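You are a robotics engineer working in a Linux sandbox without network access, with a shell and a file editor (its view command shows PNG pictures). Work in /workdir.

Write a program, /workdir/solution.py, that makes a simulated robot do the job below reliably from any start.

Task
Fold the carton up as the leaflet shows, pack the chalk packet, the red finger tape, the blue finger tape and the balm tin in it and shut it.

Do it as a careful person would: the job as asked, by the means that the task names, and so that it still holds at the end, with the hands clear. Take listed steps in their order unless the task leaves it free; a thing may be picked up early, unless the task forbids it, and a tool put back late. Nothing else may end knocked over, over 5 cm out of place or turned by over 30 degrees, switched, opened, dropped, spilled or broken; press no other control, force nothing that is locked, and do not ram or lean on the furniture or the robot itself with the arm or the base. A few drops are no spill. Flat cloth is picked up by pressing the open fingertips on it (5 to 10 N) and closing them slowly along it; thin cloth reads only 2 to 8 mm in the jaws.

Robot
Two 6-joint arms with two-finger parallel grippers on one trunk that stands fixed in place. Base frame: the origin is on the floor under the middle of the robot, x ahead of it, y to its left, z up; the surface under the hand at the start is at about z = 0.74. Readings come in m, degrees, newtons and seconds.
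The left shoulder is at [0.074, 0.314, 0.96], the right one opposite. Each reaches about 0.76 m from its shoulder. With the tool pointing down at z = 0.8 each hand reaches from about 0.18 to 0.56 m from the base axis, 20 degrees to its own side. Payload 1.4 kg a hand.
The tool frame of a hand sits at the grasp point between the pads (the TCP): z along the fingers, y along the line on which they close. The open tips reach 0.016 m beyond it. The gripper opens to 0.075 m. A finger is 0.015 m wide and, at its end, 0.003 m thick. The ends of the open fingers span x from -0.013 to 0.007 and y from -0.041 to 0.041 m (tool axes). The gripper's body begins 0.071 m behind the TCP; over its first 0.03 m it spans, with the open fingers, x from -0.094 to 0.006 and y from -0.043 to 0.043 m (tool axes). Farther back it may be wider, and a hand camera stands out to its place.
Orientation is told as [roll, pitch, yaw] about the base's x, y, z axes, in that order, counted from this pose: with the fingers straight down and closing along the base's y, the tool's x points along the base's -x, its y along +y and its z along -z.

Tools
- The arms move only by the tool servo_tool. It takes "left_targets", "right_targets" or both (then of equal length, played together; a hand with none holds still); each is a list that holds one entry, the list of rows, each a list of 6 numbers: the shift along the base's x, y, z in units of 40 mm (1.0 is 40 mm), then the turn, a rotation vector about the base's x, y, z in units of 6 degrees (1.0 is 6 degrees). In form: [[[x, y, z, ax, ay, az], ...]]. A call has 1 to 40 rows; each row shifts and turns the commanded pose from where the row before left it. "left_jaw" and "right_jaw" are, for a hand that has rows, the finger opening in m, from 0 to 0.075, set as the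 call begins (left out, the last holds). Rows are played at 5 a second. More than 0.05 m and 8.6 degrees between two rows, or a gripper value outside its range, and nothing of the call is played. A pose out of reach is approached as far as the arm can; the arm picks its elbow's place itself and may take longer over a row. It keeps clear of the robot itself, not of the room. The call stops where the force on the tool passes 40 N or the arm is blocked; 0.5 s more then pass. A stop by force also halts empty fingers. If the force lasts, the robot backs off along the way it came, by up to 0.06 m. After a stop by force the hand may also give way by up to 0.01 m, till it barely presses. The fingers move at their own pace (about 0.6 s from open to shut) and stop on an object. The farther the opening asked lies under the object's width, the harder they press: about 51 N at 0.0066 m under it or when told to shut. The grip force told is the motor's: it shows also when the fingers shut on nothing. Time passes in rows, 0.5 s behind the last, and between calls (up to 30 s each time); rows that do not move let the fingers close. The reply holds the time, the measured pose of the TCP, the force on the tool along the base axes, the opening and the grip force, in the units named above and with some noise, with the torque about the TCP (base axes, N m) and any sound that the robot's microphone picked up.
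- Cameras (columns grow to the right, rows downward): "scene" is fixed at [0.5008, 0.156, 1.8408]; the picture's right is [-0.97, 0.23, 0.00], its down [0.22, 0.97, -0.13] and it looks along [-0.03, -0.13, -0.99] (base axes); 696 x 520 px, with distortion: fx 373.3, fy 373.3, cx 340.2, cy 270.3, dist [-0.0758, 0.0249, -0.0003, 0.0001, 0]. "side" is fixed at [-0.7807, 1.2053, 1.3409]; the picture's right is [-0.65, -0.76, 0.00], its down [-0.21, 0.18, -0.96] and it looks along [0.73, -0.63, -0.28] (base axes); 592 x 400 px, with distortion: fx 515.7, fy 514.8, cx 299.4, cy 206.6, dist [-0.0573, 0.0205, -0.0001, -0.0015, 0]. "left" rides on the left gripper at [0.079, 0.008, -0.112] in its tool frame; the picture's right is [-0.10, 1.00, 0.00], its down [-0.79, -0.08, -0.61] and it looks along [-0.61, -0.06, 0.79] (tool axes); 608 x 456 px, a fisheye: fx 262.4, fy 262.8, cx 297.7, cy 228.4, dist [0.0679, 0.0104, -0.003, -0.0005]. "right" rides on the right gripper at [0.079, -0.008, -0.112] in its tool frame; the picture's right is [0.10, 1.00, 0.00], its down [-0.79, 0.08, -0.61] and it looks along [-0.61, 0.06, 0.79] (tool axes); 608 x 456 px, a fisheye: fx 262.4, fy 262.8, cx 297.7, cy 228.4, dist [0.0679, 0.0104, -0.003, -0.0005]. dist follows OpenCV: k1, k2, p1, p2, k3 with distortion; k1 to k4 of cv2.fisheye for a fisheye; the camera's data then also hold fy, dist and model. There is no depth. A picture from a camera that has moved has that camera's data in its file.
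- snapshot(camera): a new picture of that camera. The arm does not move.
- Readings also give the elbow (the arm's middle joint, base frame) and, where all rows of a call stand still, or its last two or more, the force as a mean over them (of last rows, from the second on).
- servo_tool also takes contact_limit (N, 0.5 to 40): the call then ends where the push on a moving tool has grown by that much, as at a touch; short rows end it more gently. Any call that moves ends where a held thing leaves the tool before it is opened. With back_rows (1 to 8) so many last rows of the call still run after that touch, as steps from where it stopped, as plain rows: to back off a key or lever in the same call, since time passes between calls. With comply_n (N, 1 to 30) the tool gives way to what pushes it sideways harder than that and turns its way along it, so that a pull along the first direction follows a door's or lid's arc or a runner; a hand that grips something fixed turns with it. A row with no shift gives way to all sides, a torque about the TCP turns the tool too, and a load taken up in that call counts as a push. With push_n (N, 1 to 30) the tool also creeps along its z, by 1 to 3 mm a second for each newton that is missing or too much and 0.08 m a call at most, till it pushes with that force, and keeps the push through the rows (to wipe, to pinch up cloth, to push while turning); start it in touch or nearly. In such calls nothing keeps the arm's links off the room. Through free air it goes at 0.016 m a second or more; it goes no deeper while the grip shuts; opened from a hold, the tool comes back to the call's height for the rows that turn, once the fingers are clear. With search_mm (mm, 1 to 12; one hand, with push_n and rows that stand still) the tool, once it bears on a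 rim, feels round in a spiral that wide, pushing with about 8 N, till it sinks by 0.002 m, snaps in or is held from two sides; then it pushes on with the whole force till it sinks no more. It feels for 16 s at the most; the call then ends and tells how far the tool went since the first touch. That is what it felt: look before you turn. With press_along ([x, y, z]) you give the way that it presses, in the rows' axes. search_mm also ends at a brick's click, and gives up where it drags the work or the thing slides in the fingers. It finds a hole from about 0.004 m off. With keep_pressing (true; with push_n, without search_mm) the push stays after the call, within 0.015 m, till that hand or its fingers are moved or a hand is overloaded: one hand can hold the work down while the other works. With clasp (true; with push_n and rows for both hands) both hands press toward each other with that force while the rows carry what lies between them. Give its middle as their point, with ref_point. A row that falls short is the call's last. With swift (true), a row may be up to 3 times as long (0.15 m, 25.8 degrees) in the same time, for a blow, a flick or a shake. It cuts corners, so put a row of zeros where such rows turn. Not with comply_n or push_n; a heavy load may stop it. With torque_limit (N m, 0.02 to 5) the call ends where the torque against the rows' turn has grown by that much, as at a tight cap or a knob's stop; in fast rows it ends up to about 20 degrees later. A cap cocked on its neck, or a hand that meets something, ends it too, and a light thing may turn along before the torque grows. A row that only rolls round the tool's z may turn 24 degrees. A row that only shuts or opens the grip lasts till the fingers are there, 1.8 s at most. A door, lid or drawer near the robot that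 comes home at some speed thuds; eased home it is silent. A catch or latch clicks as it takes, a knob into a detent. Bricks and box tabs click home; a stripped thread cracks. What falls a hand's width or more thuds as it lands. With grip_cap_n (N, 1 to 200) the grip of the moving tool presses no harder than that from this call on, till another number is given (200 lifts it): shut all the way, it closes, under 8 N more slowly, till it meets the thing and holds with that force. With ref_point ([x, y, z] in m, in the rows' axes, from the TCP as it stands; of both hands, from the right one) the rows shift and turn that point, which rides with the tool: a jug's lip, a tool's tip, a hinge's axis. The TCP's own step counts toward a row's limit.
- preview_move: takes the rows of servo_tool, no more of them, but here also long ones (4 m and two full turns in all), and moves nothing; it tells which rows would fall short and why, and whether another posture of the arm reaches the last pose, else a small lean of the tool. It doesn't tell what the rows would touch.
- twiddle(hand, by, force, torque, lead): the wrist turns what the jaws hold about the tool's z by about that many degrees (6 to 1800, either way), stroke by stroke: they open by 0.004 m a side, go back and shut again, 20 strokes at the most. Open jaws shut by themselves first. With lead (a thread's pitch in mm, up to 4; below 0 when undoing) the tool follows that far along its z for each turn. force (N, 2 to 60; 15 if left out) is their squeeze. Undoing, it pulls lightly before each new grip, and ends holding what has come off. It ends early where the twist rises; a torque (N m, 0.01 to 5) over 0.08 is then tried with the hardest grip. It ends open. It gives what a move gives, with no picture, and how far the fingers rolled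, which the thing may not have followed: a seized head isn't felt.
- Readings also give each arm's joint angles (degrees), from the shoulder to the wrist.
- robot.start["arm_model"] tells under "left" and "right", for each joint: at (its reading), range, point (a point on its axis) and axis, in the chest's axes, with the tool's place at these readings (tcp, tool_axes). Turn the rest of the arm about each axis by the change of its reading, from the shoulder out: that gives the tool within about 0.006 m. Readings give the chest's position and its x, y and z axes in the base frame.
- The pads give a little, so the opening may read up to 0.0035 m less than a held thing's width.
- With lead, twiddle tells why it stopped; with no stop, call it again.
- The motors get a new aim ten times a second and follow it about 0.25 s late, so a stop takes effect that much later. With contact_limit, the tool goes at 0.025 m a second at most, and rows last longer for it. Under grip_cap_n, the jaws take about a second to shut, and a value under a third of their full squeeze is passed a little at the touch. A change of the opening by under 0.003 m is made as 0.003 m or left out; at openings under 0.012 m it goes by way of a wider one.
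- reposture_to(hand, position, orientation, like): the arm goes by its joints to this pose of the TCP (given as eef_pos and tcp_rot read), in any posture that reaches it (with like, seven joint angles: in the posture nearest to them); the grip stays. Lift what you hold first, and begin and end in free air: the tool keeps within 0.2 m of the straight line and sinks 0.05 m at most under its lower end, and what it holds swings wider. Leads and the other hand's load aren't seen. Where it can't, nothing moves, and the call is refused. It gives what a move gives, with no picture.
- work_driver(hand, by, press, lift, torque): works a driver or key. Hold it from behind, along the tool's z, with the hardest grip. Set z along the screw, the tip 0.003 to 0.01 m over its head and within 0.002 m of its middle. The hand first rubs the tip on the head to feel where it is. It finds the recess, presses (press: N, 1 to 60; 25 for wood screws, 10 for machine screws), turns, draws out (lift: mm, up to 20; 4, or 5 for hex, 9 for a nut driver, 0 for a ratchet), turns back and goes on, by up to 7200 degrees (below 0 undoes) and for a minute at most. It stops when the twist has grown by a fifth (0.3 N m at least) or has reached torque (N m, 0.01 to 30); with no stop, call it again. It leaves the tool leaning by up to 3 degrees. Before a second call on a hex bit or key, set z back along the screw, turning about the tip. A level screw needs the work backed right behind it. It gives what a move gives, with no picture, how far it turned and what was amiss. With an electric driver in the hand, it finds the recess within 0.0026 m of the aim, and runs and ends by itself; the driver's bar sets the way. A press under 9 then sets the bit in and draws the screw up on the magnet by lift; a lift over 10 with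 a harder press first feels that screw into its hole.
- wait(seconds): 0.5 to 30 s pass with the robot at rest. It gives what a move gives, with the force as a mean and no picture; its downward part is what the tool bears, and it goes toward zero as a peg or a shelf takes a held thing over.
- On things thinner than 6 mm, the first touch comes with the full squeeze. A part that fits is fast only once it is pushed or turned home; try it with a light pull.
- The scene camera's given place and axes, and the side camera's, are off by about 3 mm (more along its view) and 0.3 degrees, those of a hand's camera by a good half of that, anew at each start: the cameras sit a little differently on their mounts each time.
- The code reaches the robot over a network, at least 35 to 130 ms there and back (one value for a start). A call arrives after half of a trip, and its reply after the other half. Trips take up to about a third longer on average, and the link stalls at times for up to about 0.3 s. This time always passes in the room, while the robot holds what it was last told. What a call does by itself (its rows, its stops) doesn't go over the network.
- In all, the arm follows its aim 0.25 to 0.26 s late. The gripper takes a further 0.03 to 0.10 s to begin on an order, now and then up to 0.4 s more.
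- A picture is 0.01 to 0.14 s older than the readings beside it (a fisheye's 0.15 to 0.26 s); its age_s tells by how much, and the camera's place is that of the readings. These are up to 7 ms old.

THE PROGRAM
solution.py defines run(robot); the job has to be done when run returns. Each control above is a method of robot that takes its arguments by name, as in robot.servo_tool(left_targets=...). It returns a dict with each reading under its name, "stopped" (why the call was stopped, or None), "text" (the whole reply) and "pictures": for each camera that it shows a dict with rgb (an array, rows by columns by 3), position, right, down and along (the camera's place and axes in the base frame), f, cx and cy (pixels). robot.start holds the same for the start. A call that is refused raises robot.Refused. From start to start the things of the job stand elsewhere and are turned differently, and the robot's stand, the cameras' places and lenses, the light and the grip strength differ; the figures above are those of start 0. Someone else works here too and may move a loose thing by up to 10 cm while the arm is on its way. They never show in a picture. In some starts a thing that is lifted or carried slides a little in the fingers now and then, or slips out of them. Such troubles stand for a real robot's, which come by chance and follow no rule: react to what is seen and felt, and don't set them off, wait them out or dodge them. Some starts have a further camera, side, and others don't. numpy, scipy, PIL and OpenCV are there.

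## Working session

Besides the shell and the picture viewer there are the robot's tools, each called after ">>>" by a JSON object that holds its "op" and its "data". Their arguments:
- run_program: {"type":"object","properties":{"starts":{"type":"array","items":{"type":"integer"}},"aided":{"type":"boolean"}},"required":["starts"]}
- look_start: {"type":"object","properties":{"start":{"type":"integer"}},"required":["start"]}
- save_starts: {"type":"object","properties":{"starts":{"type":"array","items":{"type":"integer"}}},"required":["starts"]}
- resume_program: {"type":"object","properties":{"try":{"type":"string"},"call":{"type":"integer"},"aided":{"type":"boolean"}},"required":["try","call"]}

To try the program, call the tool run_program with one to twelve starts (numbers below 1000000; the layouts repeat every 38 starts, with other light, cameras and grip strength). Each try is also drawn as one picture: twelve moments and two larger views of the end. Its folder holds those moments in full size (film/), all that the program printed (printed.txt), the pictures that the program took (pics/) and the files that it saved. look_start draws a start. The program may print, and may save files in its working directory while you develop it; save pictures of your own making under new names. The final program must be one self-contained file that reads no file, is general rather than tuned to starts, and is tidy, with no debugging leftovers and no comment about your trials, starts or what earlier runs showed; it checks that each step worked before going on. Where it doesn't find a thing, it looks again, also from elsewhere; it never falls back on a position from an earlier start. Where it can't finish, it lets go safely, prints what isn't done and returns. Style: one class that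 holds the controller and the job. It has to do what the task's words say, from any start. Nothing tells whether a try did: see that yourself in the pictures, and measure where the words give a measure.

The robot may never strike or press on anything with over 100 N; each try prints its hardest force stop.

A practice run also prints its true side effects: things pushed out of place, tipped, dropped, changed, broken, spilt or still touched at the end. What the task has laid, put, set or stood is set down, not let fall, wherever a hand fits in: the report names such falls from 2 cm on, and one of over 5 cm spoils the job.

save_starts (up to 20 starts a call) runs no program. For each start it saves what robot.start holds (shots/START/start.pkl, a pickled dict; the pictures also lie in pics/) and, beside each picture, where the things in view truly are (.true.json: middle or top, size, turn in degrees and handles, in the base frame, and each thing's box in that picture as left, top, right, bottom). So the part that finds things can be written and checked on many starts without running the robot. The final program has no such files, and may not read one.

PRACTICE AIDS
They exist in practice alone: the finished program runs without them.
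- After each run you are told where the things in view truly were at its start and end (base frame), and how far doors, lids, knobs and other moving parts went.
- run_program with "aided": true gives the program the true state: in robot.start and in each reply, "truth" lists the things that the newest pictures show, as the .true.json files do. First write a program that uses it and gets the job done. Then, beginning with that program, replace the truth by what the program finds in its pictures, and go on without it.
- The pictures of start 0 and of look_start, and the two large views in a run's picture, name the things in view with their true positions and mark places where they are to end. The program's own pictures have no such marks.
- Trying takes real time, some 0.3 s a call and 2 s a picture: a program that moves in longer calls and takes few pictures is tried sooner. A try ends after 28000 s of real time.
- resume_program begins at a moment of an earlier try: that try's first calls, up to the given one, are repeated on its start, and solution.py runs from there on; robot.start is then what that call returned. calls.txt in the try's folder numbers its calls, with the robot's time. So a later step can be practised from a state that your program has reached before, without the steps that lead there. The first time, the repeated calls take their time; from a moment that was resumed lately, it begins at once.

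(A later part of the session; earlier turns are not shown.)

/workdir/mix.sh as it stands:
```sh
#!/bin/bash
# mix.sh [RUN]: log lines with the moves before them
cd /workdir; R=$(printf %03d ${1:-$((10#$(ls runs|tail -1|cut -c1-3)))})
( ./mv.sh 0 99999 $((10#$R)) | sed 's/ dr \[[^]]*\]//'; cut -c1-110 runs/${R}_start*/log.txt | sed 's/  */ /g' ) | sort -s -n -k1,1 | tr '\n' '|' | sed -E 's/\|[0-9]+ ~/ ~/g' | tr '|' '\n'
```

```bash
cd /workdir; cat lg.sh rf.sh; grep -n "fold_front" runs/147_start187/log.txt; awk '/#### fold_front/{f=1} f' runs/147_start187/log.txt | head -70 | cut -c1-170
```

```text
#!/bin/bash
# lg.sh nLines [run [start]]   (G=pattern filters)
cd /workdir; R=$(printf %03d ${2:-$((10#$(ls runs|tail -1|cut -c1-3)))})
for D in runs/${R}_start${3:-*}; do echo $D
sed -E 's/\. +/ /g; s/\.\]/]/g; s/\[ +/[/g; s/ +\]/]/g; s/ +/ /g; s/array//g; s/\b0\.([0-9])/.\1/g' $D/log.txt | grep -E "${G:-.}" | cut -c1-${W:-230} | tail -n $1; done
#!/bin/bash
# rf.sh [RUN]: compact front-roll story
./mix.sh $1 | grep -E '~|####|>|q=|SOUND|FAULT|EXC' | sed -E 's/ err \[[^]]*\]//; s/le \[[^]]*\] [-0-9.]+ //; s/ri \[[^]]*\] [-0-9.]+ //; s/e=\[[^]]*\]//; s/ t=.*//; s/^([0-9]+) [lr] \[-?[0-9]+ /\1 [/; s/F \[-?[0-9]+ /F[/; s/(fw|wt|iw)=//g' | cut -c1-90
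62:769 #### fold_front  t=814 real=795
115:1580 EXC [('logged', 1974), ('f', 2001), ('fold_front', 1408), ('fold', 1119), ('persist', 483)] Fault("the inner wall's tabs do not click in")
769 #### fold_front  t=814 real=795
774   le [0.422 0.05 ] 178.9 q=0.77
774  > start_fold left 0.0 0.0
803   le [0.421 0.05 ] 178.9 q=0.76 iw=10
812  > lift_front
827   le [0.421 0.049] 179.0 q=0.80 fw=44 iw=16
827 #### roll_front  t=882 real=873
867   le [0.423 0.053] 179.2 q=0.67 fw=52 iw=36
867 #### roll_front  t=930 real=940
885 !! STOP stopped in row 1 (left hand): the held thing left the tool; the commanded pose is now the measured one
914   le [0.424 0.053] 179.2 q=0.83 fw=52 iw=37
914 #### roll_front  t=984 real=1016
934 !! STOP stopped in row 5 (left hand): the held thing left the tool; the commanded pose is now the measured one
961   le [0.424 0.053] 179.2 q=0.70 fw=52 iw=37
961 #### roll_front  t=1038 real=1092
981 !! STOP stopped in row 6 (left hand): the held thing left the tool; the commanded pose is now the measured one
1008   le [0.424 0.054] 179.2 q=0.86 fw=52 iw=37
1008 #### roll_front  t=1092 real=1168
1028 !! STOP stopped in row 6 (left hand): the held thing left the tool; the commanded pose is now the measured one
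1055   le [0.424 0.054] 179.2 q=0.85 fw=52 iw=37
1055 #### roll_front  t=1145 real=1242
1077 !! STOP stopped in row 6 (left hand): the held thing left the tool; the commanded pose is now the measured one
1104   le [0.424 0.055] 179.2 q=0.87 fw=53 iw=37
1104 #### roll_front  t=1202 real=1320
1126 !! STOP stopped in row 6 (left hand): the held thing left the tool; the commanded pose is now the measured one
1153   le [0.423 0.056] 179.2 q=0.86 fw=53 iw=37
1153 #### roll_front  t=1257 real=1398
1173 !! STOP stopped in row 6 (left hand): the held thing left the tool; the commanded pose is now the measured one
1200   le [0.424 0.056] 179.2 q=0.84 fw=52 iw=37
1200 #### roll_front  t=1311 real=1476
1222 !! STOP stopped in row 4 (left hand): the held thing left the tool; the commanded pose is now the measured one
1247   le [0.424 0.055] 179.2 q=0.72 fw=51 iw=37
1247 #### roll_front  t=1365 real=1557
1269 !! STOP stopped in row 6 (left hand): the held thing left the tool; the commanded pose is now the measured one
1296   le [0.424 0.056] 179.2 q=0.72 fw=52 iw=37
1296 #### roll_front  t=1420 real=1636
1316 !! STOP stopped in row 6 (left hand): the held thing left the tool; the commanded pose is now the measured one
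1343   le [0.425 0.056] 179.2 q=0.86 fw=52 iw=37
1343 #### roll_front  t=1474 real=1716
1365 !! STOP stopped in row 1 (left hand): the held thing left the tool; the commanded pose is now the measured one
1390   le [0.425 0.056] 179.2 q=0.72 fw=51 iw=37
1390 #### roll_front  t=1526 real=1792
1412 !! STOP stopped in row 1 (left hand): the held thing left the tool; the commanded pose is now the measured one
1437   le [0.424 0.056] 179.2 q=0.72 fw=51 iw=37
1437 #### roll_front  t=1581 real=1866
1459 !! STOP stopped in row 5 (left hand): the held thing left the tool; the commanded pose is now the measured one
1486   le [0.424 0.057] 179.3 q=0.84 fw=52 iw=37
1486 #### roll_front  t=1636 real=1942
1506 !! STOP stopped in row 6 (left hand): the held thing left the tool; the commanded pose is now the measured one
1533   le [0.425 0.057] 179.2 q=0.85 fw=52 iw=37
1533 #### roll_front  t=1690 real=2013
1553 !! STOP stopped in row 6 (left hand): the held thing left the tool; the commanded pose is now the measured one
1580   le [0.425 0.057] 179.2 q=0.84 fw=52 iw=37
1580 EXC [('logged', 1974), ('f', 2001), ('fold_front', 1408), ('fold', 1119), ('persist', 483)] Fault("the inner wall's tabs do not click in")
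1589 #### end t=1759 real=2094
1590 truth {}
```

```bash
cd /workdir && ./rf.sh 147; for s in 188 189 213; do echo == $s; grep -B4 -A3 '!!' runs/147_start$s/log.txt | cut -c1-260; done
```

```text
256 #### make_room
256 #### bring
256 #### make_room
256 #### bring
256 #### make_room
256 #### make_room
256 #### make_room
256 #### make_room
256 #### make_room
256 #### make_room
261 #### make_room
261 #### make_room
261 q=0.67
261 q=0.76
261 > set_aside balm tin
261 > set_aside blue finger tape
261 > set_aside red finger tape
261 > set_aside balm tin
261 > set_aside red finger tape
261 #### make_room
261 > set_aside blue finger tape
263 > carry balm tin
263 > carry blue finger tape
263 > carry red finger tape
263 > carry balm tin
263 > carry red finger tape
263 > carry blue finger tape
266 > set_aside red finger tape
266 > set_aside balm tin
266 > set_aside balm tin
268 > carry red finger tape
268 > carry balm tin
268 > carry balm tin
271 #### make_room
271 #### bring
274 !! FAULT Fault('a finger has come down on the balm tin') [('<lambda>', 1619), ('f', 20
276 q=0.66
280 #### bring
282 q=0.75
282 #### bring
283 > set_aside balm tin
285 #### bring
285 q=0.72
285 > carry balm tin
285 > set_aside balm tin
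287 > set_aside red finger tape
287 q=0.75
287 > set_aside blue finger tape
287 > carry balm tin
288 q=0.77
288 > set_aside balm tin
289 > carry red finger tape
289 > carry blue finger tape
290 q=0.67
290 > carry balm tin
295 > set_aside blue finger tape
297 > carry blue finger tape
302 #### bring
303 q=0.80
304 #### bring
306 #### bring
306 #### bring
307 q=0.66
307 #### fold_side -1
307 q=0.67
307 #### bring
309 q=0.68
311 q=0.68
311 q=0.78
312 q=0.67
312 q=0.70
312 q=0.69
314 #### bring
314 > start_fold left 0.0 0.0
315 q=0.68
317 q=0.76
319 q=0.74
326 sc [0.426 0.052] 165.4 q=0.64
326 !! FAULT Fault('the carton does not look as expected') [('<lambda>', 1163), ('look', 1
330 q=0.77
331 q=0.70
333 q=0.72
333 #### fold_side -1
334 q=0.64 ls=25
334 q=0.70
336 q=0.65
336 #### fold_side -1
336 q=0.79
338 q=0.77
338 q=0.74
339 q=0.81
340 > start_fold left 0.0 0.0
341 > swing left 25.097 150.0 14.5 15.0
341 q=0.66
343 > start_fold left 0.0 0.0
344 q=0.69
346 q=0.77
350 sc [ 0.421 -0.062] 11.4 q=0.62
350 !! FAULT Fault('the carton does not look as expected') [('<lambda>', 1163), ('look', 1
354 q=0.68
355 q=0.64
357 q=0.75
357 #### fold_side -1
361 q=0.69
362 q=0.76
362 q=0.75 ls=25
363 q=0.61
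364 > start_fold left 0.0 0.0
364 q=0.60 ls=14
364 > start_fold left 14.45 1.0
365 q=0.63
366 q=0.73
369 q=0.67
369 #### fold_side -1
369 > swing left 24.823 150.0 14.5 15.0
371 q=0.72
372 q=0.64 ls=90 lfe=-19 lbe=-16
372 #### bring
374 q=0.70
376 > start_fold left 0.0 0.0
377 q=0.67
381 q=0.74
382 q=0.69
384 q=0.75 ls=24
384 q=0.65
384 #### fold_side -1
385 q=0.67 ls=24
389 q=0.67
389 q=0.81
389 #### fold_side -1
390 q=0.64
390 #### fold_side -1
391 > swing left 23.903 150.0 14.5 15.0
391 > start_fold left 0.0 0.0
392 > swing left 24.262 150.0 14.5 15.0
392 q=0.64
392 #### fold_side -1
394 q=0.69
394 q=0.78
395 q=0.72
396 > start_fold left 0.0 0.0
396 !! FAULT OutOfReach('the work is too far for the left hand') [('act', 1264), ('f', 200
397 q=0.67
397 > start_fold left 0.0 0.0
399 > start_fold left 0.0 0.0
400 q=0.64 ls=23
400 q=0.68
400 #### fold_side 1
400 q=0.76 ls=89 lfe=-20 lbe=-13
400 #### bring
400 #### bring
404 q=0.70
405 q=0.66
405 q=0.78
405 q=0.75
407 > swing left 22.761 150.0 14.5 15.0
407 > start_fold left 0.0 0.0
409 q=0.67
411 q=0.59 ls=16
411 > start_fold left 15.856 1.0
417 q=0.70 ls=10
417 > start_fold left 10.213 1.0
418 q=0.60 ls=13
418 > start_fold left 12.535 1.0
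419 q=0.70
422 q=0.75 ls=89 lfe=-19 lbe=-15
422 #### bring
426 q=0.71
427 q=0.68
428 q=0.62 rs=19
429 q=0.63 ls=87 lfe=-11 lbe=-10
429 #### bring
431 q=0.72
431 #### fold_side -1
431 q=0.78 ls=0
432 q=0.66 ls=24
433 > start_fold left 0.0 1.0
434 q=0.67
434 q=0.68
434 #### fold_side 1
435 > swing left 18.787 150.0 12.0 15.0
436 q=0.64
436 q=0.69
437 q=0.69 ls=23
438 > start_fold left 0.0 0.0
438 q=0.63 ls=23
439 q=0.74
439 > swing left 24.319 150.0 14.5 15.0
440 q=0.67 ls=89 lfe=-18 lbe=-16
440 #### bring
441 > start_fold left 0.0 0.0
444 > swing left 22.679 150.0 14.5 15.0
445 q=0.74
445 > swing left 22.934 150.0 14.5 15.0
446 q=0.67
446 #### fold_side -1
451 q=0.74
453 > start_fold left 0.0 0.0
453 q=0.71 ls=17
453 > start_fold left 16.548 2.0
454 !! FAULT Stopped('stopped in row 2 (left hand): the force on the tool passed its limit
456 q=0.70
456 #### fold_side 1
461 q=0.73
462 q=0.66 rs=16
462 > start_fold left 15.734 1.0
463 > start_fold left 0.0 0.0
463 q=0.71
463 #### fold_side 1
463 q=0.69
463 #### fold_side 1
464 !! FAULT Stopped('stopped in row 25 (left hand): the force on the tool passed its limi
467 q=0.63 ls=12
467 > start_fold left 12.47 1.0
468 q=0.68 rs=95 rfe=-41 rbe=-39
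468 q=0.67
468 q=0.70
470 #### fold_ear right 1
470 > start_fold left 0.0 0.0
470 > start_fold right 0.0 0.0
472 q=0.62 ls=86 lfe=-8 lbe=-8
472 > swing left 75.0 150.0 16.349 15.0
474 q=0.64 ls=11
474 > start_fold left 10.59 1.0
474 q=0.70
474 #### fold_side 1
477 q=0.77 rbe=-41
477 q=0.76 ls=23
477 q=0.67 ls=88 lfe=-14 lbe=-13
477 #### bring
478 q=0.62 ls=88 lfe=-14 lbe=-12
478 #### bring
479 q=0.68
481 > start_fold left 0.0 0.0
482 q=0.61
483 q=0.65 rs=19
483 q=0.68 rs=33
483 q=0.61
484 > start_ear right -41.076
484 > swing left 23.172 150.0 14.5 15.0
489 q=0.68 ls=23
490 > swing left 18.629 150.0 12.0 15.0
490 q=0.63 rs=17
490 > swing left 32.557 150.0 12.0 15.0
495 q=0.67 ls=23
495 q=0.63 rs=15
495 > start_fold right 14.648 1.0
496 > swing left 23.463 150.0 14.5 15.0
497 > swing left 17.161 150.0 12.0 15.0
499 q=0.63 ls=88 lfe=-14 lbe=-12
499 #### bring
502 > swing left 23.324 150.0 14.5 15.0
502 q=0.63 rs=17
502 q=0.77 rbe=47
502 > squeeze_ear right 47.298 0.014
504 q=0.69
509 > swing left 17.11 150.0 12.0 15.0
511 q=0.72
511 #### fold_side 1
512 q=0.66
514 q=0.70 rs=25
515 q=0.78 ls=88 lfe=-14 lbe=-13
515 #### bring
516 q=0.69
518 > start_fold left 0.0 0.0
520 q=0.69
521 q=0.74 rs=95 rfe=-42 rbe=-40
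521 > swing right 24.568 150.0 14.5 15.0
523 q=0.68 rs=95 rfe=-40 rbe=-40
523 #### fold_ear right 1
524 q=0.73 rbe=84
524 #### fold_ear right -1
525 #### fold_ear right 1
529 q=0.76 lbe=-17
529 > start_ear right -16.925
529 q=0.71 ls=88 lfe=-13 lbe=-12
529 #### bring
530 q=0.69 rs=95 rfe=-40 rbe=-40
530 q=0.83 rbe=-40
532 q=0.82 rbe=-40
532 #### fold_ear right 1
533 q=0.68 ls=89 lfe=-15 lbe=-13
533 #### bring
533 q=0.65
533 #### fold_side 1
534 q=0.73
537 > start_ear right -40.266
538 q=0.75
538 q=0.67
539 > start_ear right -40.256
539 q=0.76 rbe=-40
539 q=0.77
539 #### fold_side 1
539 q=0.61 rs=17
539 > start_fold left 16.939 1.0
540 > start_fold left 0.0 0.0
542 q=0.73 rs=95 rfe=-41 rbe=-40
544 #### fold_ear right 1
544 q=0.69
546 > start_ear right -39.942
546 > start_fold left 0.0 0.0
547 q=0.75 lbe=50
547 > squeeze_ear right 50.207 0.014
549 q=0.78
549 #### fold_side 1
551 q=0.77 rbe=-40
554 q=0.71 rs=88 rfe=-11 rbe=-11
554 #### bring
554 q=0.73
555 q=0.85 rbe=48
555 > squeeze_ear right 48.089 0.014
556 > start_fold left 0.0 0.0
557 q=0.85 rbe=48
557 > squeeze_ear right 48.192 0.014
558 > start_ear right -40.013
559 q=0.62
560 q=0.63 rs=17
560 > start_fold left 16.707 1.0
560 q=0.65 rs=27
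563 q=0.82
564 q=0.76 rbe=46
564 > squeeze_ear right 45.747 0.014
567 q=0.73
567 #### fold_side 1
567 q=0.64 rs=19
567 > swing left 26.671 150.0 12.0 15.0
569 q=0.78 lbe=90
571 #### fold_ear left 1
572 q=0.71
574 > start_fold left 0.0 0.0
574 > swing left 19.489 150.0 12.0 15.0
576 q=0.77 rbe=45
576 > squeeze_ear right 45.46 0.014
576 q=0.66 rs=21
577 q=0.80 rbe=83
577 #### fold_ear right -1
578 q=0.77 rfe=-42
579 q=0.83 rbe=84
579 #### fold_ear right -1
581 q=0.67 rs=28
582 q=0.81 lbe=-17
582 > start_ear right -17.199
582 q=0.65
582 #### fold_side -1
583 > swing left 20.975 150.0 12.0 15.0
584 q=0.80 lbe=-17
584 > start_ear right -17.364
584 q=0.75
584 #### fold_side 1
585 > start_ear left -42.159
586 q=0.77 rbe=82
586 #### fold_ear right -1
587 q=0.59
588 > swing left 27.706 150.0 12.0 15.0
589 > start_fold right 0.0 0.0
589 q=0.68
591 q=0.75 lbe=-10
591 > start_ear right -10.207
591 > start_fold left 0.0 0.0
594 q=0.63 rs=14
594 > start_fold left 14.239 1.0
598 q=0.71 rbe=83
598 #### fold_ear right -1
598 q=0.66 rs=93 rfe=-32 rbe=-31
600 q=0.78 lbe=49
600 > squeeze_ear right 49.31 0.014
600 #### fold_ear right 1
602 q=0.80 lbe=48
602 > squeeze_ear right 48.065 0.014
603 q=0.74 lbe=-16
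603 > start_ear right -16.42
603 q=0.76 rfe=50
603 > squeeze_ear left 49.524 0.014
607 q=0.68 rs=95 rfe=-39 rbe=-40
607 #### bring
607 q=0.82 rbe=-32
609 q=0.76 lbe=45
609 > squeeze_ear right 44.714 0.014
609 q=0.58 ls=31
611 q=0.60 rs=20
612 q=0.62
614 q=0.68 rs=27
614 > start_ear right -32.085
616 > swing right 30.874 150.0 12.0 15.0
616 q=0.74 rs=95 rfe=-40 rbe=-39
618 > swing left 20.33 150.0 12.0 15.0
618 #### fold_ear right 1
619 q=0.71 rs=95 rfe=-39 rbe=-38
621 > swing left 27.243 150.0 12.0 15.0
621 q=0.69 lbe=48
621 > squeeze_ear right 47.529 0.014
621 #### fold_ear right 1
622 q=0.80 lbe=91
624 q=0.80 lbe=88
624 #### fold_ear left 1
625 q=0.76 rfe=91
625 #### fold_ear left -1
625 q=0.82 rbe=-40
626 #### fold_ear left 1
628 q=0.78 rbe=-38
630 q=0.71 lfe=-19
630 > start_ear left -18.997
631 q=0.78 lbe=89
631 q=0.79 rfe=-41
632 > start_ear right -39.922
632 q=0.83 rbe=48
632 > squeeze_ear right 47.988 0.014
633 q=0.75 rfe=-41
633 #### fold_ear left 1
635 > start_ear right -37.595
635 q=0.65
638 > start_ear left -40.635
640 > start_ear left -40.655
640 q=0.74 rfe=-42
643 q=0.73 lbe=89
645 #### fold_ear left 1
647 > start_ear left -42.356
648 q=0.70 lfe=50
648 > squeeze_ear left 50.458 0.014
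650 q=0.84 rbe=46
650 > squeeze_ear right 45.949 0.014
651 q=0.71 rs=95 rfe=-41 rbe=-41
651 #### bring
652 q=0.71 rs=94 rfe=-40 rbe=-38
652 #### bring
652 q=0.75 rfe=-43
653 q=0.77 rbe=48
653 > squeeze_ear right 48.449 0.014
654 q=0.82 rbe=88
654 #### fold_ear right -1
655 q=0.69 ls=94 lfe=-42 lbe=-44
656 q=0.72 rfe=48
656 > squeeze_ear left 48.12 0.014
656 q=0.65
656 q=0.64
657 q=0.68
657 #### fold_ear left -1
658 q=0.74 rfe=50
658 > squeeze_ear left 49.923 0.014
658 #### fold_ear right 1
659 > start_ear left -42.571
659 q=0.74 lbe=-13
659 > start_ear right -13.44
663 q=0.69 rbe=-38
664 q=0.74 lbe=-40
665 q=0.72 rfe=50
665 > squeeze_ear left 49.838 0.014
670 q=0.73 lfe=91
670 #### right_side -1
670 > start_ear right -38.498
671 > start_ear left -40.172
672 q=0.81 rbe=82
672 #### fold_ear right -1
675 q=0.78 ls=85
675 > swing left 72.0 97.0
675 q=0.73 rbe=83
675 #### fold_ear right -1
677 q=0.77 rfe=49
677 > squeeze_ear left 48.789 0.014
677 q=0.82 lbe=-13
677 > start_ear right -13.478
677 q=0.76 lbe=48
677 > squeeze_ear right 47.915 0.014
678 q=0.73 rfe=89
678 #### fold_ear left -1
679 q=0.72
680 q=0.70 rfe=89
680 #### fold_ear left -1
680 q=0.72
680 q=0.77 lbe=-14
680 > start_ear right -13.523
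683 q=0.66 lfe=-20
683 > start_ear left -19.925
685 q=0.69 lfe=-19
685 > start_ear left -18.847
687 q=0.74 rfe=89
687 #### fold_ear left -1
688 q=0.71 rbe=47
688 > squeeze_ear right 47.04 0.014
689 q=0.75 lbe=44
689 > squeeze_ear left 44.062 0.014
692 q=0.68 lfe=-11
692 > start_ear left -10.729
693 q=0.81 ls=90
693 #### right_side 1
695 q=0.76 lbe=52
695 > squeeze_ear right 52.371 0.014
698 q=0.70 rs=85
698 > swing left 72.0 97.0
698 q=0.74 lbe=47
698 > squeeze_ear right 46.56 0.014
699 q=0.77 rfe=91
699 #### fold_ear left -1
699 q=0.74 lbe=88
700 q=0.69
701 q=0.68 lfe=48
701 > squeeze_ear left 48.276 0.014
701 #### fold_ear left 1
702 #### fold_ear right 1
703 q=0.66 lfe=49
703 > squeeze_ear left 49.061 0.014
703 q=0.70
704 q=0.66 lfe=-18
704 > start_ear left -17.974
705 #### fold_ear right 1
707 q=0.72 rbe=-40
708 q=0.66 rfe=-32
710 q=0.80 rbe=-39
710 q=0.64 lfe=50
710 > squeeze_ear left 49.951 0.014
710 q=0.68 rbe=83
710 #### fold_ear right -1
711 q=0.78 lbe=86
711 #### fold_ear left 1
714 > start_ear right -39.753
715 q=0.73 lbe=-13
715 > start_ear right -13.473
715 > start_ear left -32.163
716 q=0.77 rs=93
716 #### fold_front
716 q=0.69 rbe=-11
716 > start_ear left -10.526
717 > start_ear right -38.88
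717 q=0.81 lbe=91
719 #### fold_ear left 1
720 q=0.76 lbe=89
721 q=0.73
721 > start_fold left 0.0 0.0
722 q=0.64 lfe=50
722 > squeeze_ear left 49.504 0.014
722 #### fold_ear left 1
723 q=0.72 lfe=90
723 #### right_side -1
725 q=0.67 lfe=90
725 #### right_side -1
726 q=0.73 rfe=-40
728 q=0.74 ls=83
728 > swing left 72.0 97.0
729 q=0.69 rfe=-42
730 q=0.69 ls=82
730 > swing left 72.0 97.0
732 q=0.66 lfe=92
732 #### right_side -1
732 q=0.69 rbe=49
732 > squeeze_ear right 48.812 0.014
733 q=0.70 lbe=50
733 > squeeze_ear right 50.433 0.014
733 > start_ear left -40.083
733 q=0.65 rfe=48
733 > squeeze_ear left 48.182 0.014
734 q=0.72 rbe=49
734 > squeeze_ear left 48.701 0.014
735 q=0.83 rbe=48
735 > squeeze_ear right 48.225 0.014
736 > start_ear left -41.784
737 q=0.71 ls=81
737 > swing left 72.0 97.0
744 q=0.65 lfe=91
744 #### right_side -1
746 q=0.74 ls=91
746 #### right_side 1
747 q=0.73 12
748 q=0.69 ls=90
748 #### right_side 1
749 q=0.72 ls=84
749 > swing left 72.0 97.0
751 q=0.71 rs=86
751 > swing left 72.0 97.0
751 q=0.76 rfe=47
751 > squeeze_ear left 46.576 0.014
753 q=0.70 rs=87
753 > swing left 72.0 97.0
754 q=0.66 rbe=86
754 #### fold_ear right -1
754 q=0.75 rfe=48
754 > squeeze_ear left 48.327 0.014
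755 q=0.73 ls=88
755 #### right_side 1
755 q=0.69 lbe=87
755 q=0.64 rfe=89
755 #### fold_ear left -1
756 > lift_front
756 q=0.75 rbe=88
757 q=0.83 rbe=82
757 #### fold_ear right -1
757 #### fold_ear left 1
758 #### fold_ear right -1
759 q=0.72 lbe=-13
759 > start_ear right -12.878
760 q=0.77 rs=89
760 #### fold_front
760 q=0.68 lfe=-14
760 > start_ear left -13.61
762 q=0.77 lbe=-14
762 > start_ear right -13.691
764 q=0.69 rfe=-41
765 q=0.71
765 > start_fold left 0.0 0.0
765 q=0.60 lfe=-43
767 q=0.72 ls=90
767 #### right_side 1
769 q=0.74 rs=93
769 #### fold_front
771 q=0.74 rs=93
771 #### fold_front
771 q=0.79 44 20
771 #### roll_front
771 > start_ear left -41.046
772 q=0.69 rs=86
772 > swing left 72.0 97.0
772 > start_ear right -42.654
773 q=0.75 rfe=89
773 #### fold_ear left -1
774 q=0.77
774 > start_fold left 0.0 0.0
776 q=0.73
776 > start_fold left 0.0 0.0
776 q=0.72 rfe=90
776 #### fold_ear left -1
777 q=0.69 lbe=48
777 > squeeze_ear right 47.549 0.014
778 q=0.74 lfe=-14
778 > start_ear left -13.657
778 q=0.66 lfe=50
778 > squeeze_ear left 49.684 0.014
780 q=0.74 lbe=51
780 > squeeze_ear right 50.689 0.014
780 !! FAULT OutOfReach('the work is too far for the left hand') [('act', 1310), ('f', 200
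781 q=0.67 lfe=-14
781 > start_ear left -13.747
789 q=0.71 rfe=51
789 > squeeze_ear left 51.195 0.014
789 #### bring
790 q=0.76 rs=92
790 #### fold_front
790 q=0.68 lfe=49
790 > squeeze_ear right 49.498 0.014
793 q=0.72 12
794 q=0.72
795 q=0.76
795 > start_fold left 0.0 0.0
799 q=0.70 lbe=87
799 q=0.63 lfe=48
799 > squeeze_ear left 48.071 0.014
800 SOUND heard: click, click
800 q=0.71 lfe=90
800 #### right_side -1
801 #### fold_ear left 1
802 q=0.76 lbe=91
802 > lift_front
803 q=0.76 10
804 q=0.71 12
804 #### fold_ear left 1
805 q=0.73 ls=84
805 > swing left 72.0 97.0
808 q=0.73 rfe=-40
811 q=0.76 rfe=-39
811 q=0.71
< truncated lines 659-943 >
...2 lw=24
1059 q=0.78
1060 q=0.72
1062 q=0.78
1063 q=0.85
1063 > start_fold right 0.0 0.0
1064 q=0.80 rw=20
1064 > start_fold right 0.0 0.0
1066 > swing right 23.622 168.0 14.0
1067 > start_fold right 0.0 0.0
1069 q=0.63 rw=96
1069 #### crease_flap
1071 > lift_lid
1071 > swing left 20.391 168.0 14.0
1074 q=0.78
1077 q=0.91 f=20
1078 > start_fold right 0.0 0.0
1079 q=0.71
1079 #### crease_wing -1
1084 q=0.83
1084 > swing right 19.98 112.0
1084 q=0.77 rw=18
1085 q=0.73 rw=17
1086 > start_fold right 0.0 0.0
1088 q=0.83 bw=16
1088 > push_back_wall
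1088 q=0.70
1088 #### crease_wing -1
1091 > swing right 18.252 168.0 14.0
1092 > swing right 17.056 168.0 14.0
1093 q=0.90 f=22
1093 q=0.76
1095 > start_fold right 0.0 0.0
1096 q=0.77 lw=95
1096 #### crease_wing 1
1100 > swing right 21.568 112.0
1101 q=0.73
1104 q=0.87 53 37
1104 #### roll_front
1105 q=0.79 lw=6
1105 > start_fold right 6.274 1.0
1105 > start_fold right 0.0 0.0
1106 q=0.85 f=21
1106 q=0.74 lw=97
1106 #### crease_wing 1
1110 q=0.88 f=54
1110 #### fold_back
1111 q=0.65 rw=96
1111 #### crease_wing -1
1111 q=0.79
1113 > swing right 21.481 112.0
1115 q=0.84
1115 > start_fold right 0.0 0.0
1115 !! FAULT OutOfReach('the work is too near for the right hand') [('act', 1508), ('f', 
1116 q=0.68
1119 q=0.71 lw=19
1119 #### bring
1120 > start_fold left 0.0 0.0
1124 > lift_lid
1124 q=0.61
1125 q=0.70 rw=97
1125 #### crease_flap
1126 q=0.74 bw=32
1126 #### pack_item chalk packet
1126 > swing right 18.633 168.0 14.0
1126 q=0.70 rw=96
1126 #### crease_flap
1126 q=0.78 rw=24
1128 q=0.83 f=59
1128 #### fold_back
1128 q=0.81 lw=25
1130 q=0.85
1131 q=0.91
1133 q=0.75
1133 > swing right 23.93 168.0 14.0
1134 > start_fold right 0.0 0.0
1135 > swing right 24.56 168.0 14.0
1135 > start_fold right 0.0 0.0
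1139 q=0.81 f=56
1139 #### fold_back
1139 q=0.79
1141 q=0.76 bw=15
1141 > push_back_wall
1141 q=0.74 lw=21
1142 > lift_lid
1144 q=0.69
1144 > set_aside chalk packet
1146 > carry chalk packet
1148 > swing left 20.745 168.0 14.0
1151 q=0.59
1153 > lift_lid
1153 q=0.86 53 37
1153 #### roll_front
1156 q=0.82 rw=4
1158 > start_fold right 3.579 1.0
1159 q=0.78 bw=15
1159 > push_back_wall
1161 q=0.91 f=23
1164 q=0.89 f=25
1166 q=0.68 lw=96
1166 #### crease_wing 1
1167 q=0.68 rw=96
1167 #### crease_flap
1168 > swing right 22.534 112.0
1170 q=0.70 bw=14
1170 > push_back_wall
1170 q=0.79
1171 q=0.75
1171 > swing right 25.366 112.0
1172 q=0.92
1175 q=0.76 lw=99
1175 #### crease_wing 1
1175 > start_fold right 0.0 0.0
1175 !! FAULT OutOfReach('the work is too near for the right hand') [('act', 1508), ('f', 
1176 > start_fold right 0.0 0.0
1177 > carry chalk packet
1179 q=0.74 bw=33
1179 #### pack_item chalk packet
1179 #### bring
1179 q=0.79 rw=19
1180 q=0.64
1182 q=0.67 lw=96
1182 #### crease_flap
1184 > start_fold right 0.0 0.0
1184 q=0.69
1186 > swing right 18.698 168.0 14.0
1187 q=0.90
1191 > start_fold left 0.0 0.0
1192 q=0.80
1194 q=0.87 f=55
1194 #### fold_back
1197 q=0.71 bw=31
1197 #### pack_item chalk packet
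1197 > set_aside chalk packet
1199 > carry chalk packet
1199 q=0.82
1199 q=0.84 f=60
1199 #### fold_back
1200 q=0.84 52 37
1200 #### roll_front
1201 q=0.79
1201 #### pack_item red finger tape
1202 q=0.91 f=25
1203 q=0.69 rw=0
1203 > start_fold right 0.0 1.0
1204 !! FAULT Fault('the left hand cannot reach [0.519 0.112 0.743]') [('drag', 1158), ('m
1204 q=0.77
1206 q=0.78
1208 q=0.68 bw=33
1208 #### pack_item chalk packet
1208 > lift_lid
1209 > swing right 24.775 112.0
1210 q=0.70
1213 > carry red finger tape
1213 > lift_lid
1217 > carry chalk packet
1217 q=0.66
1219 q=0.87 f=26
1220 q=0.76 rw=96
1220 #### bring
1221 q=0.79
1222 q=0.73 rw=0
1222 > start_fold right 0.0 2.0
1222 q=0.73 rw=5
1223 q=0.78
1224 > start_fold right 4.945 1.0
1225 q=0.78 bw=16
1225 > push_back_wall
1226 > swing left 25.876 112.0
1227 q=0.57
1228 > carry chalk packet
1230 > carry chalk packet
1230 q=0.82 bw=16
1230 > push_back_wall
1235 q=0.85 f=60
1235 #### fold_back
1237 q=0.79
1237 #### pack_item blue finger tape
1240 q=0.79
1241 q=0.71
1241 #### pack_item red finger tape
1241 q=0.69 rw=0
1241 > start_fold right 0.0 3.0
1245 q=0.74 rw=17
1246 q=0.71
1247 q=0.72 51 37
1247 #### roll_front
1248 q=0.75
1248 q=0.59
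1249 > lift_lid
1252 q=0.77 f=64
1252 #### fold_back
1252 > swing right 17.436 168.0 14.0
1253 > carry red finger tape
1254 q=0.78
1254 #### pack_item red finger tape
1254 q=0.79
1254 #### pack_item red finger tape
1257 q=0.73
1259 q=0.78
1259 > carry blue finger tape
1259 q=0.79
1261 q=0.71 rw=19
1263 q=0.71 bw=34
1263 #### pack_item chalk packet
1266 > carry red finger tape
1266 > carry red finger tape
1266 > lift_lid
1266 q=0.85 bw=16
1266 > push_back_wall
1268 > swing right 18.634 168.0 14.0
1268 q=0.72 bw=33
1268 #### pack_item chalk packet
1270 q=0.70
1271 q=0.57
1271 #### crease_flap
1276 q=0.76
1276 q=0.87
1278 > start_fold right 0.0 0.0
1279 q=0.70
1281 q=0.74
1282 > carry red finger tape
1283 q=0.81 bw=17
1283 > push_back_wall
1283 > carry chalk packet
1286 q=0.68 rw=97
1286 #### bring
1286 > set_aside chalk packet
1288 > carry chalk packet
1290 q=0.79
1290 #### pack_item blue finger tape
1290 > carry blue finger tape
1290 q=0.79
1290 #### pack_item blue finger tape
1293 q=0.68
1296 q=0.72 52 37
1296 #### roll_front
1301 q=0.63
1301 q=0.72
1302 q=0.61 rw=97
1302 #### crease_flap
1304 q=0.75 bw=32
1304 #### pack_item chalk packet
1306 q=0.68
1306 #### pack_item blue finger tape
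1306 q=0.79 f=30
1307 q=0.80
1309 q=0.78
1309 #### pack_item red finger tape
1310 > set_aside blue finger tape
1311 > start_fold right 0.0 0.0
1312 > carry blue finger tape
1312 q=0.75
1313 > swing right 30.446 112.0
1314 > carry blue finger tape
1314 q=0.66
1314 q=0.79
1315 q=0.72
1315 #### pack_item balm tin
1317 q=0.77
1317 q=0.80
1319 > carry chalk packet
1320 q=0.73
1321 q=0.69 bw=33
1321 #### pack_item chalk packet
1321 > carry red finger tape
1324 > carry chalk packet
1328 > carry blue finger tape
1329 > set_aside balm tin
1331 > carry balm tin
1333 q=0.86 f=18
1334 q=0.81
1335 q=0.69
1335 #### crease_flap
1338 q=0.81
1339 q=0.75
1339 #### pack_item balm tin
1339 q=0.84 f=61
1339 #### fold_back
1340 > swing right 17.516 112.0
1340 q=0.81
1342 > start_fold right 0.0 0.0
1343 q=0.86 52 37
1343 #### roll_front
1343 q=0.76
1343 #### pack_item red finger tape
1344 q=0.78
1344 q=0.71
1345 > carry chalk packet
1345 q=0.78
1345 #### pack_item blue finger tape
1348 q=0.78
1348 #### pack_item red finger tape
1348 q=0.76
1349 > carry blue finger tape
1353 q=0.75
1353 #### pack_item balm tin
1353 > lift_lid
1353 q=0.81
1355 > carry red finger tape
1356 q=0.82
1358 q=0.81
1359 q=0.75
1359 > carry balm tin
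1360 > carry red finger tape
1365 > set_aside blue finger tape
1367 > carry blue finger tape
1368 q=0.81 f=52
1368 #### fold_back
1370 q=0.81
1370 #### pack_item red finger tape
1370 q=0.82 f=25
1370 q=0.80 bw=16
1370 > push_back_wall
1372 > carry balm tin
1373 > carry balm tin
1373 q=0.78
1374 q=0.82
1374 #### pack_item balm tin
1375 q=0.77
1377 > swing right 24.772 112.0
1379 q=0.75
1379 q=0.73
1379 #### pack_item blue finger tape
1382 > lift_lid
1384 q=0.77
1384 #### shut
1384 q=0.79
1384 #### pack_item blue finger tape
1390 q=0.72 51 37
1390 #### roll_front
1390 > carry red finger tape
1390 q=0.75
1393 > carry balm tin
1393 q=0.81
1395 q=0.77
1395 > close_lid
1395 q=0.72
1397 q=0.69
1397 #### shut
1398 q=0.78
1398 #### shut
1399 q=0.70 bw=15
1399 > push_back_wall
1401 > carry blue finger tape
1403 q=0.79 f=54
1403 #### fold_back
1406 > carry blue finger tape
1406 > carry blue finger tape
1408 q=0.78
1408 q=0.75 bw=33
1408 #### pack_item chalk packet
1409 q=0.81
1409 > close_lid
1409 q=0.82
1409 > close_lid
1412 q=0.71
1417 > lift_lid
1418 q=0.80
1418 #### shut
1421 q=0.74
1426 > set_aside chalk packet
1426 > draw_near chalk packet
1426 q=0.74
1426 #### pack_item balm tin
1427 > carry red finger tape
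1429 q=0.79
1429 > close_lid
1431 q=0.78
1431 #### pack_item balm tin
1431 q=0.71
1431 #### pack_item balm tin
1431 q=0.74
1434 q=0.72 bw=15
1434 > push_back_wall
1436 q=0.80
1436 q=0.72
1437 q=0.73 bw=33
1437 #### pack_item chalk packet
1437 q=0.72 51 37
1437 #### roll_front
1442 q=0.74
1446 > carry balm tin
1447 > set_aside chalk packet
1449 > carry chalk packet
1449 > carry balm tin
1450 q=0.79
1452 q=0.81
1452 #### pack_item blue finger tape
1452 > carry balm tin
1457 > carry chalk packet
1464 q=0.69
1471 > carry blue finger tape
1471 q=0.74
1471 #### shut
1472 q=0.74 bw=33
1472 #### pack_item chalk packet
1473 q=0.72
1474 q=0.70
1474 #### shut
1477 q=0.74
1477 #### shut
1480 > carry chalk packet
1482 q=0.78
1482 > close_lid
1483 q=0.78
1483 #### pack_item red finger tape
1485 q=0.73
1485 q=0.81
1485 > close_lid
1486 q=0.84 52 37
1486 #### roll_front
1488 q=0.78
1488 q=0.78
1488 > close_lid
1490 > set_aside chalk packet
1492 > carry chalk packet
1494 > press_lid
1495 > carry red finger tape
1495 q=0.71
1495 #### pack_item balm tin
1500 q=0.69
1504 q=0.73
1504 #### pack_item red finger tape
1507 > carry balm tin
1508 > press_lid
1509 q=0.76
1510 > press_lid
1515 q=0.92 bw=85 l=96
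1516 > carry red finger tape
1518 q=0.74
1519 q=0.80
1519 #### pack_item blue finger tape
1519 #### end
1525 > carry chalk packet
1529 q=0.84 bw=85 l=96
1530 q=0.72
1531 q=0.88 bw=85 l=97
1531 q=0.70
1531 #### shut
1532 > press_lid
1533 #### end
1533 q=0.85 52 37
1533 #### roll_front
1535 #### end
1536 q=0.81
1536 > close_lid
1540 q=0.75
1540 #### pack_item blue finger tape
1543 > carry blue finger tape
1549 q=0.75
1549 #### pack_item red finger tape
1551 q=0.70
1553 q=0.89 bw=84 l=97
1554 q=0.74
1557 #### end
1561 > carry red finger tape
1562 > carry blue finger tape
1568 q=0.83
1568 #### pack_item balm tin
1573 q=0.79
1580 q=0.84 52 37
1580 EXC [('logged', 1974), ('f', 2001), ('fold_front', 1408), ('fold', 1119), ('persist',
1581 > press_lid
1585 > press_lid
1586 > press_lid
1587 q=0.74
1587 #### pack_item blue finger tape
1587 q=0.75
1587 #### pack_item balm tin
1588 > carry balm tin
1589 #### end
1592 q=0.76
1598 q=0.63
1601 > set_aside balm tin
1602 q=0.78 bw=86 l=95
1603 > carry balm tin
1606 q=0.81 bw=86 l=96
1606 #### end
1607 q=0.84 bw=85 l=97
1609 > carry blue finger tape
1610 #### end
1611 #### end
1613 q=0.81
1613 #### shut
1624 q=0.78
1624 > close_lid
1627 > press_lid
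1631 q=0.73
1634 q=0.67
1634 #### pack_item balm tin
1639 q=0.68
1644 > carry balm tin
1648 q=0.94 bw=86 l=95
1652 #### end
1654 > carry balm tin
1669 q=0.75
1669 #### shut
1679 q=0.58
1679 #### shut
1680 q=0.73
1680 > close_lid
1690 q=0.77
1690 > close_lid
1719 > press_lid
1740 q=0.85 bw=85 l=97
1744 #### end
1775 > press_lid
1787 > press_lid
1796 q=0.67 bw=88 l=94
1800 #### end
1808 q=0.82 bw=86 l=96
1812 #### end
== 188
289  > carry red finger tape
306 #### bring  t=325 real=264
311   ri [0.467 0.01 ] 42.9 q=0.68
350   sc [ 0.421 -0.062] 11.4 q=0.62
350 !! FAULT Fault('the carton does not look as expected') [('<lambda>', 1163), ('look', 1105), ('peer', 1099), ('note', 1947), ('note', 862)] 
355   ri [ 0.421 -0.06 ] 11.5 q=0.64
382   ri [ 0.413 -0.058] 8.8 q=0.69
409   ri [ 0.407 -0.056] 7.4 q=0.67
--
1375   le [ 0.415 -0.068] 4.0 q=0.77
1375    item red  0.00 None 
1384    item red  0.87 [0.534 0.362 0.   ] 
1390  > carry red finger tape
1397 !! STOP stopped in row 6 (left hand): the held thing left the tool; the commanded pose is now the measured one
1412   le [ 0.414 -0.07 ] 3.4 q=0.71
1412    item red  0.00 None 
1421    item red  0.88 [0.535 0.364 0.   ] 
== 189
263  > carry red finger tape
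282 #### bring  t=268 real=229
287   le [0.524 0.054] 148.0 q=0.75
326   sc [0.426 0.052] 165.4 q=0.64
326 !! FAULT Fault('the carton does not look as expected') [('<lambda>', 1163), ('look', 1105), ('peer', 1099), ('note', 1947), ('note', 862)] 
331   le [0.427 0.05 ] 165.2 q=0.70
354   le [0.418 0.058] 172.2 q=0.68
381   le [0.411 0.055] 174.5 q=0.74
--
431   le [0.405 0.055] 176.7 q=0.72
431 #### fold_side -1 t=428 real=367
436   le [0.406 0.054] 176.7 q=0.69
438  > start_fold left 0.0 0.0
454 !! STOP stopped in row 2 (left hand): the force on the tool passed its limit at 40 N (the readings are from after the stop); the commanded pose is now the measured one
454 !! FAULT Stopped('stopped in row 2 (left hand): the force on the tool passed its limit at 40 N (the readings are from after the stop); the commanded pose is now the measured one') [('act_or_slide', 1114), ('act', 1264), ('f', 2001), ('start_fold', 1216), (
467   le [0.398 0.051] 177.3 q=0.63 ls=12
467  > start_fold left 12.47 1.0
489   le [0.39  0.052] 178.7 q=0.68 ls=23
--
1166   ri [0.417 0.058] 177.0 q=0.68 lw=96
1166 #### crease_wing 1 t=1218 real=1177
1171   ri [0.415 0.06 ] 177.3 q=0.75
1175  > start_fold right 0.0 0.0
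1175 !! FAULT OutOfReach('the work is too near for the right hand') [('act', 1508), ('f', 2001), ('start_fold', 1194)] 
1179 #### bring  t=1235 real=1190
1184   le [0.415 0.055] 176.7 q=0.69
1204 !! FAULT Fault('the left hand cannot reach [0.519 0.112 0.743]') [('drag', 1158), ('move', 672), ('line', 666)] 
1217   le [0.468 0.054] 179.2 q=0.66
1222   ri [0.469 0.06 ] 179.7 q=0.73 rw=5
1224  > start_fold right 4.945 1.0
== 213
261 #### make_room  t=226 real=203
266    item balm 0.85 [ 0.534 -0.229  0.   ] 
266  > set_aside balm tin
268  > carry balm tin
274 !! FAULT Fault('a finger has come down on the balm tin') [('<lambda>', 1619), ('f', 2001), ('set_aside', 1738), ('f', 2001), ('carry', 1703)] 
283    item balm 0.84 [ 0.573 -0.276  0.   ] 
288    item balm 0.72 [ 0.571 -0.278  0.   ] 
288  > set_aside balm tin
--
389   le [0.387 0.061] 181.5 q=0.81
389 #### fold_side -1 t=351 real=312
394   le [0.387 0.06 ] 181.4 q=0.78
396  > start_fold left 0.0 0.0
396 !! FAULT OutOfReach('the work is too far for the left hand') [('act', 1264), ('f', 2001), ('start_fold', 1195), ('choose', 589)] 
400 #### bring  t=363 real=319
405   le [0.386 0.058] 181.2 q=0.75
426   le [0.374 0.059] 180.9 q=0.71
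431   le [0.373 0.058] 180.8 q=0.78 ls=0
433  > start_fold left 0.0 1.0
453   le [0.373 0.058] 180.9 q=0.71 ls=17
453  > start_fold left 16.548 2.0
464 !! STOP stopped in row 25 (left hand): the force on the tool passed its limit at 40 N (the readings are from after the stop); the commanded pose is now the measured one
464 !! FAULT Stopped('stopped in row 25 (left hand): the force on the tool passed its limit at 40 N (the readings are from after the stop); the commanded pose is now the measured one') [('act_or_slide', 1114), ('act', 1264), ('f', 2001), ('start_fold', 1214), 
477   le [0.358 0.054] 181.2 q=0.76 ls=23
484  > swing left 23.172 150.0 14.5 15.0
515   le [0.36  0.056] 181.8 q=0.78 ls=88 lfe=-14 lbe=-13
--
773   le [0.405 0.055] 181.5 q=0.75 rfe=89
773 #### fold_ear left -1 t=776 real=738
778   le [0.406 0.055] 181.5 q=0.74 lfe=-14
778  > start_ear left -13.657
780 !! FAULT OutOfReach('the work is too far for the left hand') [('act', 1310), ('f', 2001), ('start_ear', 1335), ('choose', 589)] 
789 #### bring  t=796 real=757
794   le [0.403 0.053] 181.2 q=0.72
815   le [0.392 0.059] 180.9 q=0.70
```

```bash
cd /workdir && cat mv.sh; for s in 187 185 179 216; do a=$(grep -m1 "#### roll_front" runs/147_start$s/log.txt | cut -d' ' -f1); echo "== $s $(grep -B1 -m1 '#### roll_front' runs/147_start$s/log.txt | head -1)"; ./mv.sh $a $((a+26)) 147 $s | cut -c1-110; done; grep calibrated runs/147_start187/log.txt
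```

```text
#!/bin/bash
# mv.sh FROM TO [run [start]]
cd /workdir; R=$(printf %03d ${3:-$((10#$(ls runs|tail -1|cut -c1-3)))})
awk -v a=$1 -v b=$2 '$1>=a&&$1<=b' runs/${R}_start${4:-*}/moves.txt | sed -E 's/\. +/ /g; s/\.\]/]/g; s/\[ +/[/g; s/ +\]/]/g; s/ +/ /g; s/-0([] ])/0\1/g; s/\b0\.([0-9])/.\1/g'
== 187 827   le [0.421 0.049] 179.0 q=0.80 fw=44 iw=16
829 l [0 -150 135] err [.2 .1 .4] dr [1 0 0] F [0 0 1] w 45.0 g .1
831 l [3 -155 73] err [-2.7 5 5.6] dr [0 0 0] F [0 -2 -3] w 45.0 g .1
833 l [-1 -64 91] err [1.2 -15.9 22.3] dr [-4 -2 0] F [0 -2 -3] w 45.0 g .0
835 l [-4 -50 71] err [3.5 -23.9 4.7] dr [-4 -1 -1] F [-1 -3 -5] w 45.0 g .0
837 l [-5 -50 51] err [4.4 -19.4 -12.1] dr [-2 -1 -1] F [-1 1 -6] w 45.3 g 1.3
839 l [-4 -59 34] err [3.5 -8.3 -24.5] dr [1 -2 -1] F [-2 6 -4] w 45.6 g 3.2
841 l [-4 -61 33] err [4.3 -6.2 -23.2] dr [1 -2 -1] F [-2 5 -6] w 26.1 g 3.0
843 l [-5 -58 29] err [4.7 -1 -14.8] dr [1 -2 0] F [-1 2 -8] w 26.1 g 3.6
845 l [-3 -56 24] err [2.9 -1.4 -12.2] dr [0 -1 0] F [-1 2 -9] w 26.4 g 3.3
847 l [-1 -56 9] err [.5 -.9 -17] dr [1 0 0] F [-1 2 -7] w 26.4 g 4.0
849 l [2 -75 1] err [-2.3 -3 -14.5] dr [-1 0 0] F [0 1 1] w 17.1 g 10.5
850 l [2 -79 2] err [-2 .9 -14.1] dr [1 0 0] F [0 0 1] w 8.7 g 22.7
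851 l [1 -77 2] err [-1 -1.3 -13.5] dr [0 0 0] F [0 1 0] w 30.0 g .4
853 l [1 -71 12] err [-1.3 -6.1 -10.1] dr [0 0 0] F [0 1 5] w 30.3 g 2.6
== 185 817   le [0.427 0.052] 180.1 q=0.76 fw=44 iw=19
819 l [0 -150 136] err [-.5 -.2 .7] dr [0 0 0] F [0 0 1] w 45.1 g .0
821 l [-1 -149 68] err [.6 -.9 .9] dr [0 -1 0] F [0 0 0] w 45.1 g .1
823 l [0 -78 70] err [-.1 -1.3 1.5] dr [-1 0 0] F [0 -4 -2] w 44.6 g .1
825 l [-1 -67 65] err [1 -6.6 -1.1] dr [-1 0 0] F [0 -6 -6] w 44.9 g .0
827 l [-2 -62 59] err [1.7 -6.3 -3.9] dr [-1 0 0] F [0 -4 -11] w 45.1 g .7
829 l [-3 -62 53] err [2.8 -5.5 -5.1] dr [-1 -1 0] F [-1 2 -13] w 45.6 g 3.2
831 l [0 -66 45] err [.3 -.7 -14.8] dr [1 0 0] F [-1 2 -2] w 45.4 g 1.8
833 l [-2 -65 44] err [2.1 -2.3 -14.1] dr [0 -1 0] F [-1 1 -13] w 45.6 g 3.1
835 l [-2 -64 40] err [2 -2.9 -16.8] dr [0 -1 0] F [-1 3 -9] w 26.2 g 2.7
837 l [-1 -59 28] err [.5 .4 -16.3] dr [1 -1 0] F [-1 2 -8] w 26.2 g 2.2
839 l [3 -59 14] err [-3.2 .9 -21.8] dr [1 0 0] F [-1 2 -5] w 25.9 g 1.9
841 l [4 -57 8] err [-3.7 -.5 -17.6] dr [0 1 0] F [0 2 -7] w 26.2 g 2.7
843 l [5 -76 6] err [-5.4 -2.4 -9.7] dr [-1 1 0] F [0 1 -2] w 17.0 g 14.7
== 179 828   le [0.418 0.053] 177.5 q=0.79 fw=44 iw=17
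830 l [-1 -150 135] err [1.2 -.1 .3] dr [1 0 0] F [0 0 1] w 44.4 g .0
832 l [0 -149 67] err [-.1 -.6 .1] dr [0 0 0] F [0 1 1] w 44.4 g .0
834 l [-4 -78 71] err [3.7 -2.1 2.7] dr [0 -1 0] F [0 -4 -1] w 44.2 g .0
836 l [-5 -67 66] err [4.4 -6.9 -.5] dr [0 -1 0] F [-1 -6 -6] w 44.4 g .2
838 l [-5 -61 57] err [4.9 -8 -5.9] dr [-1 -1 0] F [-1 -3 -9] w 44.6 g .5
840 l [-5 -65 45] err [5.1 -2.5 -13.2] dr [1 -2 0] F [-1 3 -9] w 45.2 g 2.6
842 l [-6 -65 45] err [5.7 -1.8 -11.5] dr [0 -2 0] F [-1 2 -10] w 26.4 g 2.5
844 l [-5 -58 36] err [4.9 -1 -7.8] dr [0 -1 0] F [-1 1 -10] w 26.6 g 2.9
848 l [2 -60 13] err [-2.1 2 -23.4] dr [2 0 0] F [0 3 -4] w 26.4 g 1.3
850 l [3 -58 5] err [-2.9 .6 -20.9] dr [1 0 0] F [0 2 -5] w 26.8 g 3.0
852 l [6 -76 2] err [-5.7 -1.9 -14] dr [-1 2 0] F [0 1 -1] w 17.6 g 14.4
853 l [5 -79 3] err [-4.5 1.7 -13.4] dr [0 1 0] F [0 0 -1] w 8.8 g 20.5
854 l [2 -83 4] err [-1.9 4.7 -11.5] dr [2 1 0] F [0 -1 -1] w 29.8 g .0
== 216 901   le [0.42  0.051] 178.3 q=0.80 fw=45 iw=19
903 l [0 -151 137] err [.4 .5 .7] dr [1 0 0] F [0 0 1] w 44.6 g .1
905 l [0 -150 67] err [.5 0 -.4] dr [0 0 0] F [0 0 1] w 44.6 g .1
907 l [-3 -77 70] err [3.1 -2.6 2] dr [-1 -1 0] F [0 -4 -1] w 44.3 g .0
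909 l [-5 -68 65] err [4.4 -6 -.9] dr [-1 -1 0] F [-1 -6 -6] w 44.4 g .1
911 l [-5 -62 55] err [4.8 -7 -8.1] dr [0 -1 0] F [-1 -3 -9] w 44.6 g .3
913 l [-5 -64 46] err [5.1 -3.3 -12.2] dr [0 -2 0] F [-1 3 -10] w 45.0 g 3.3
915 l [-6 -64 46] err [6 -3 -10.4] dr [0 -2 0] F [-1 2 -10] w 26.5 g 2.3
917 l [-6 -57 37] err [5.5 -1.7 -6.7] dr [0 -1 0] F [-1 1 -10] w 26.6 g 3.1
919 l [-2 -58 17] err [1.6 .4 -18.6] dr [1 -1 0] F [-1 2 -6] w 26.4 g 2.1
923 l [1 -57 7] err [-.8 .2 -18.7] dr [1 0 0] F [0 1 -7] w 26.5 g 2.7
925 l [3 -75 6] err [-3.2 -2.9 -10.1] dr [-2 1 0] F [0 1 -3] w 17.8 g 16.5
926 l [3 -79 6] err [-3 1.4 -10.3] dr [0 1 0] F [0 0 -2] w 8.8 g 20.0
927 l [2 -80 6] err [-1.6 2.2 -10.2] dr [0 1 0] F [0 0 -2] w 29.8 g .1
128 calibrated left True [-0.2 -0.6  0.8  0.1 -0.2  0.6] [-10.2  -2.4  -2.6   0.9   0.2   0.1]
252 calibrated right True [-0.3  0.5  0.1 -1.3 -1.7 -0.3] [-8.5 -2.5 -7.6 -2.1  0.5  1.2]
```

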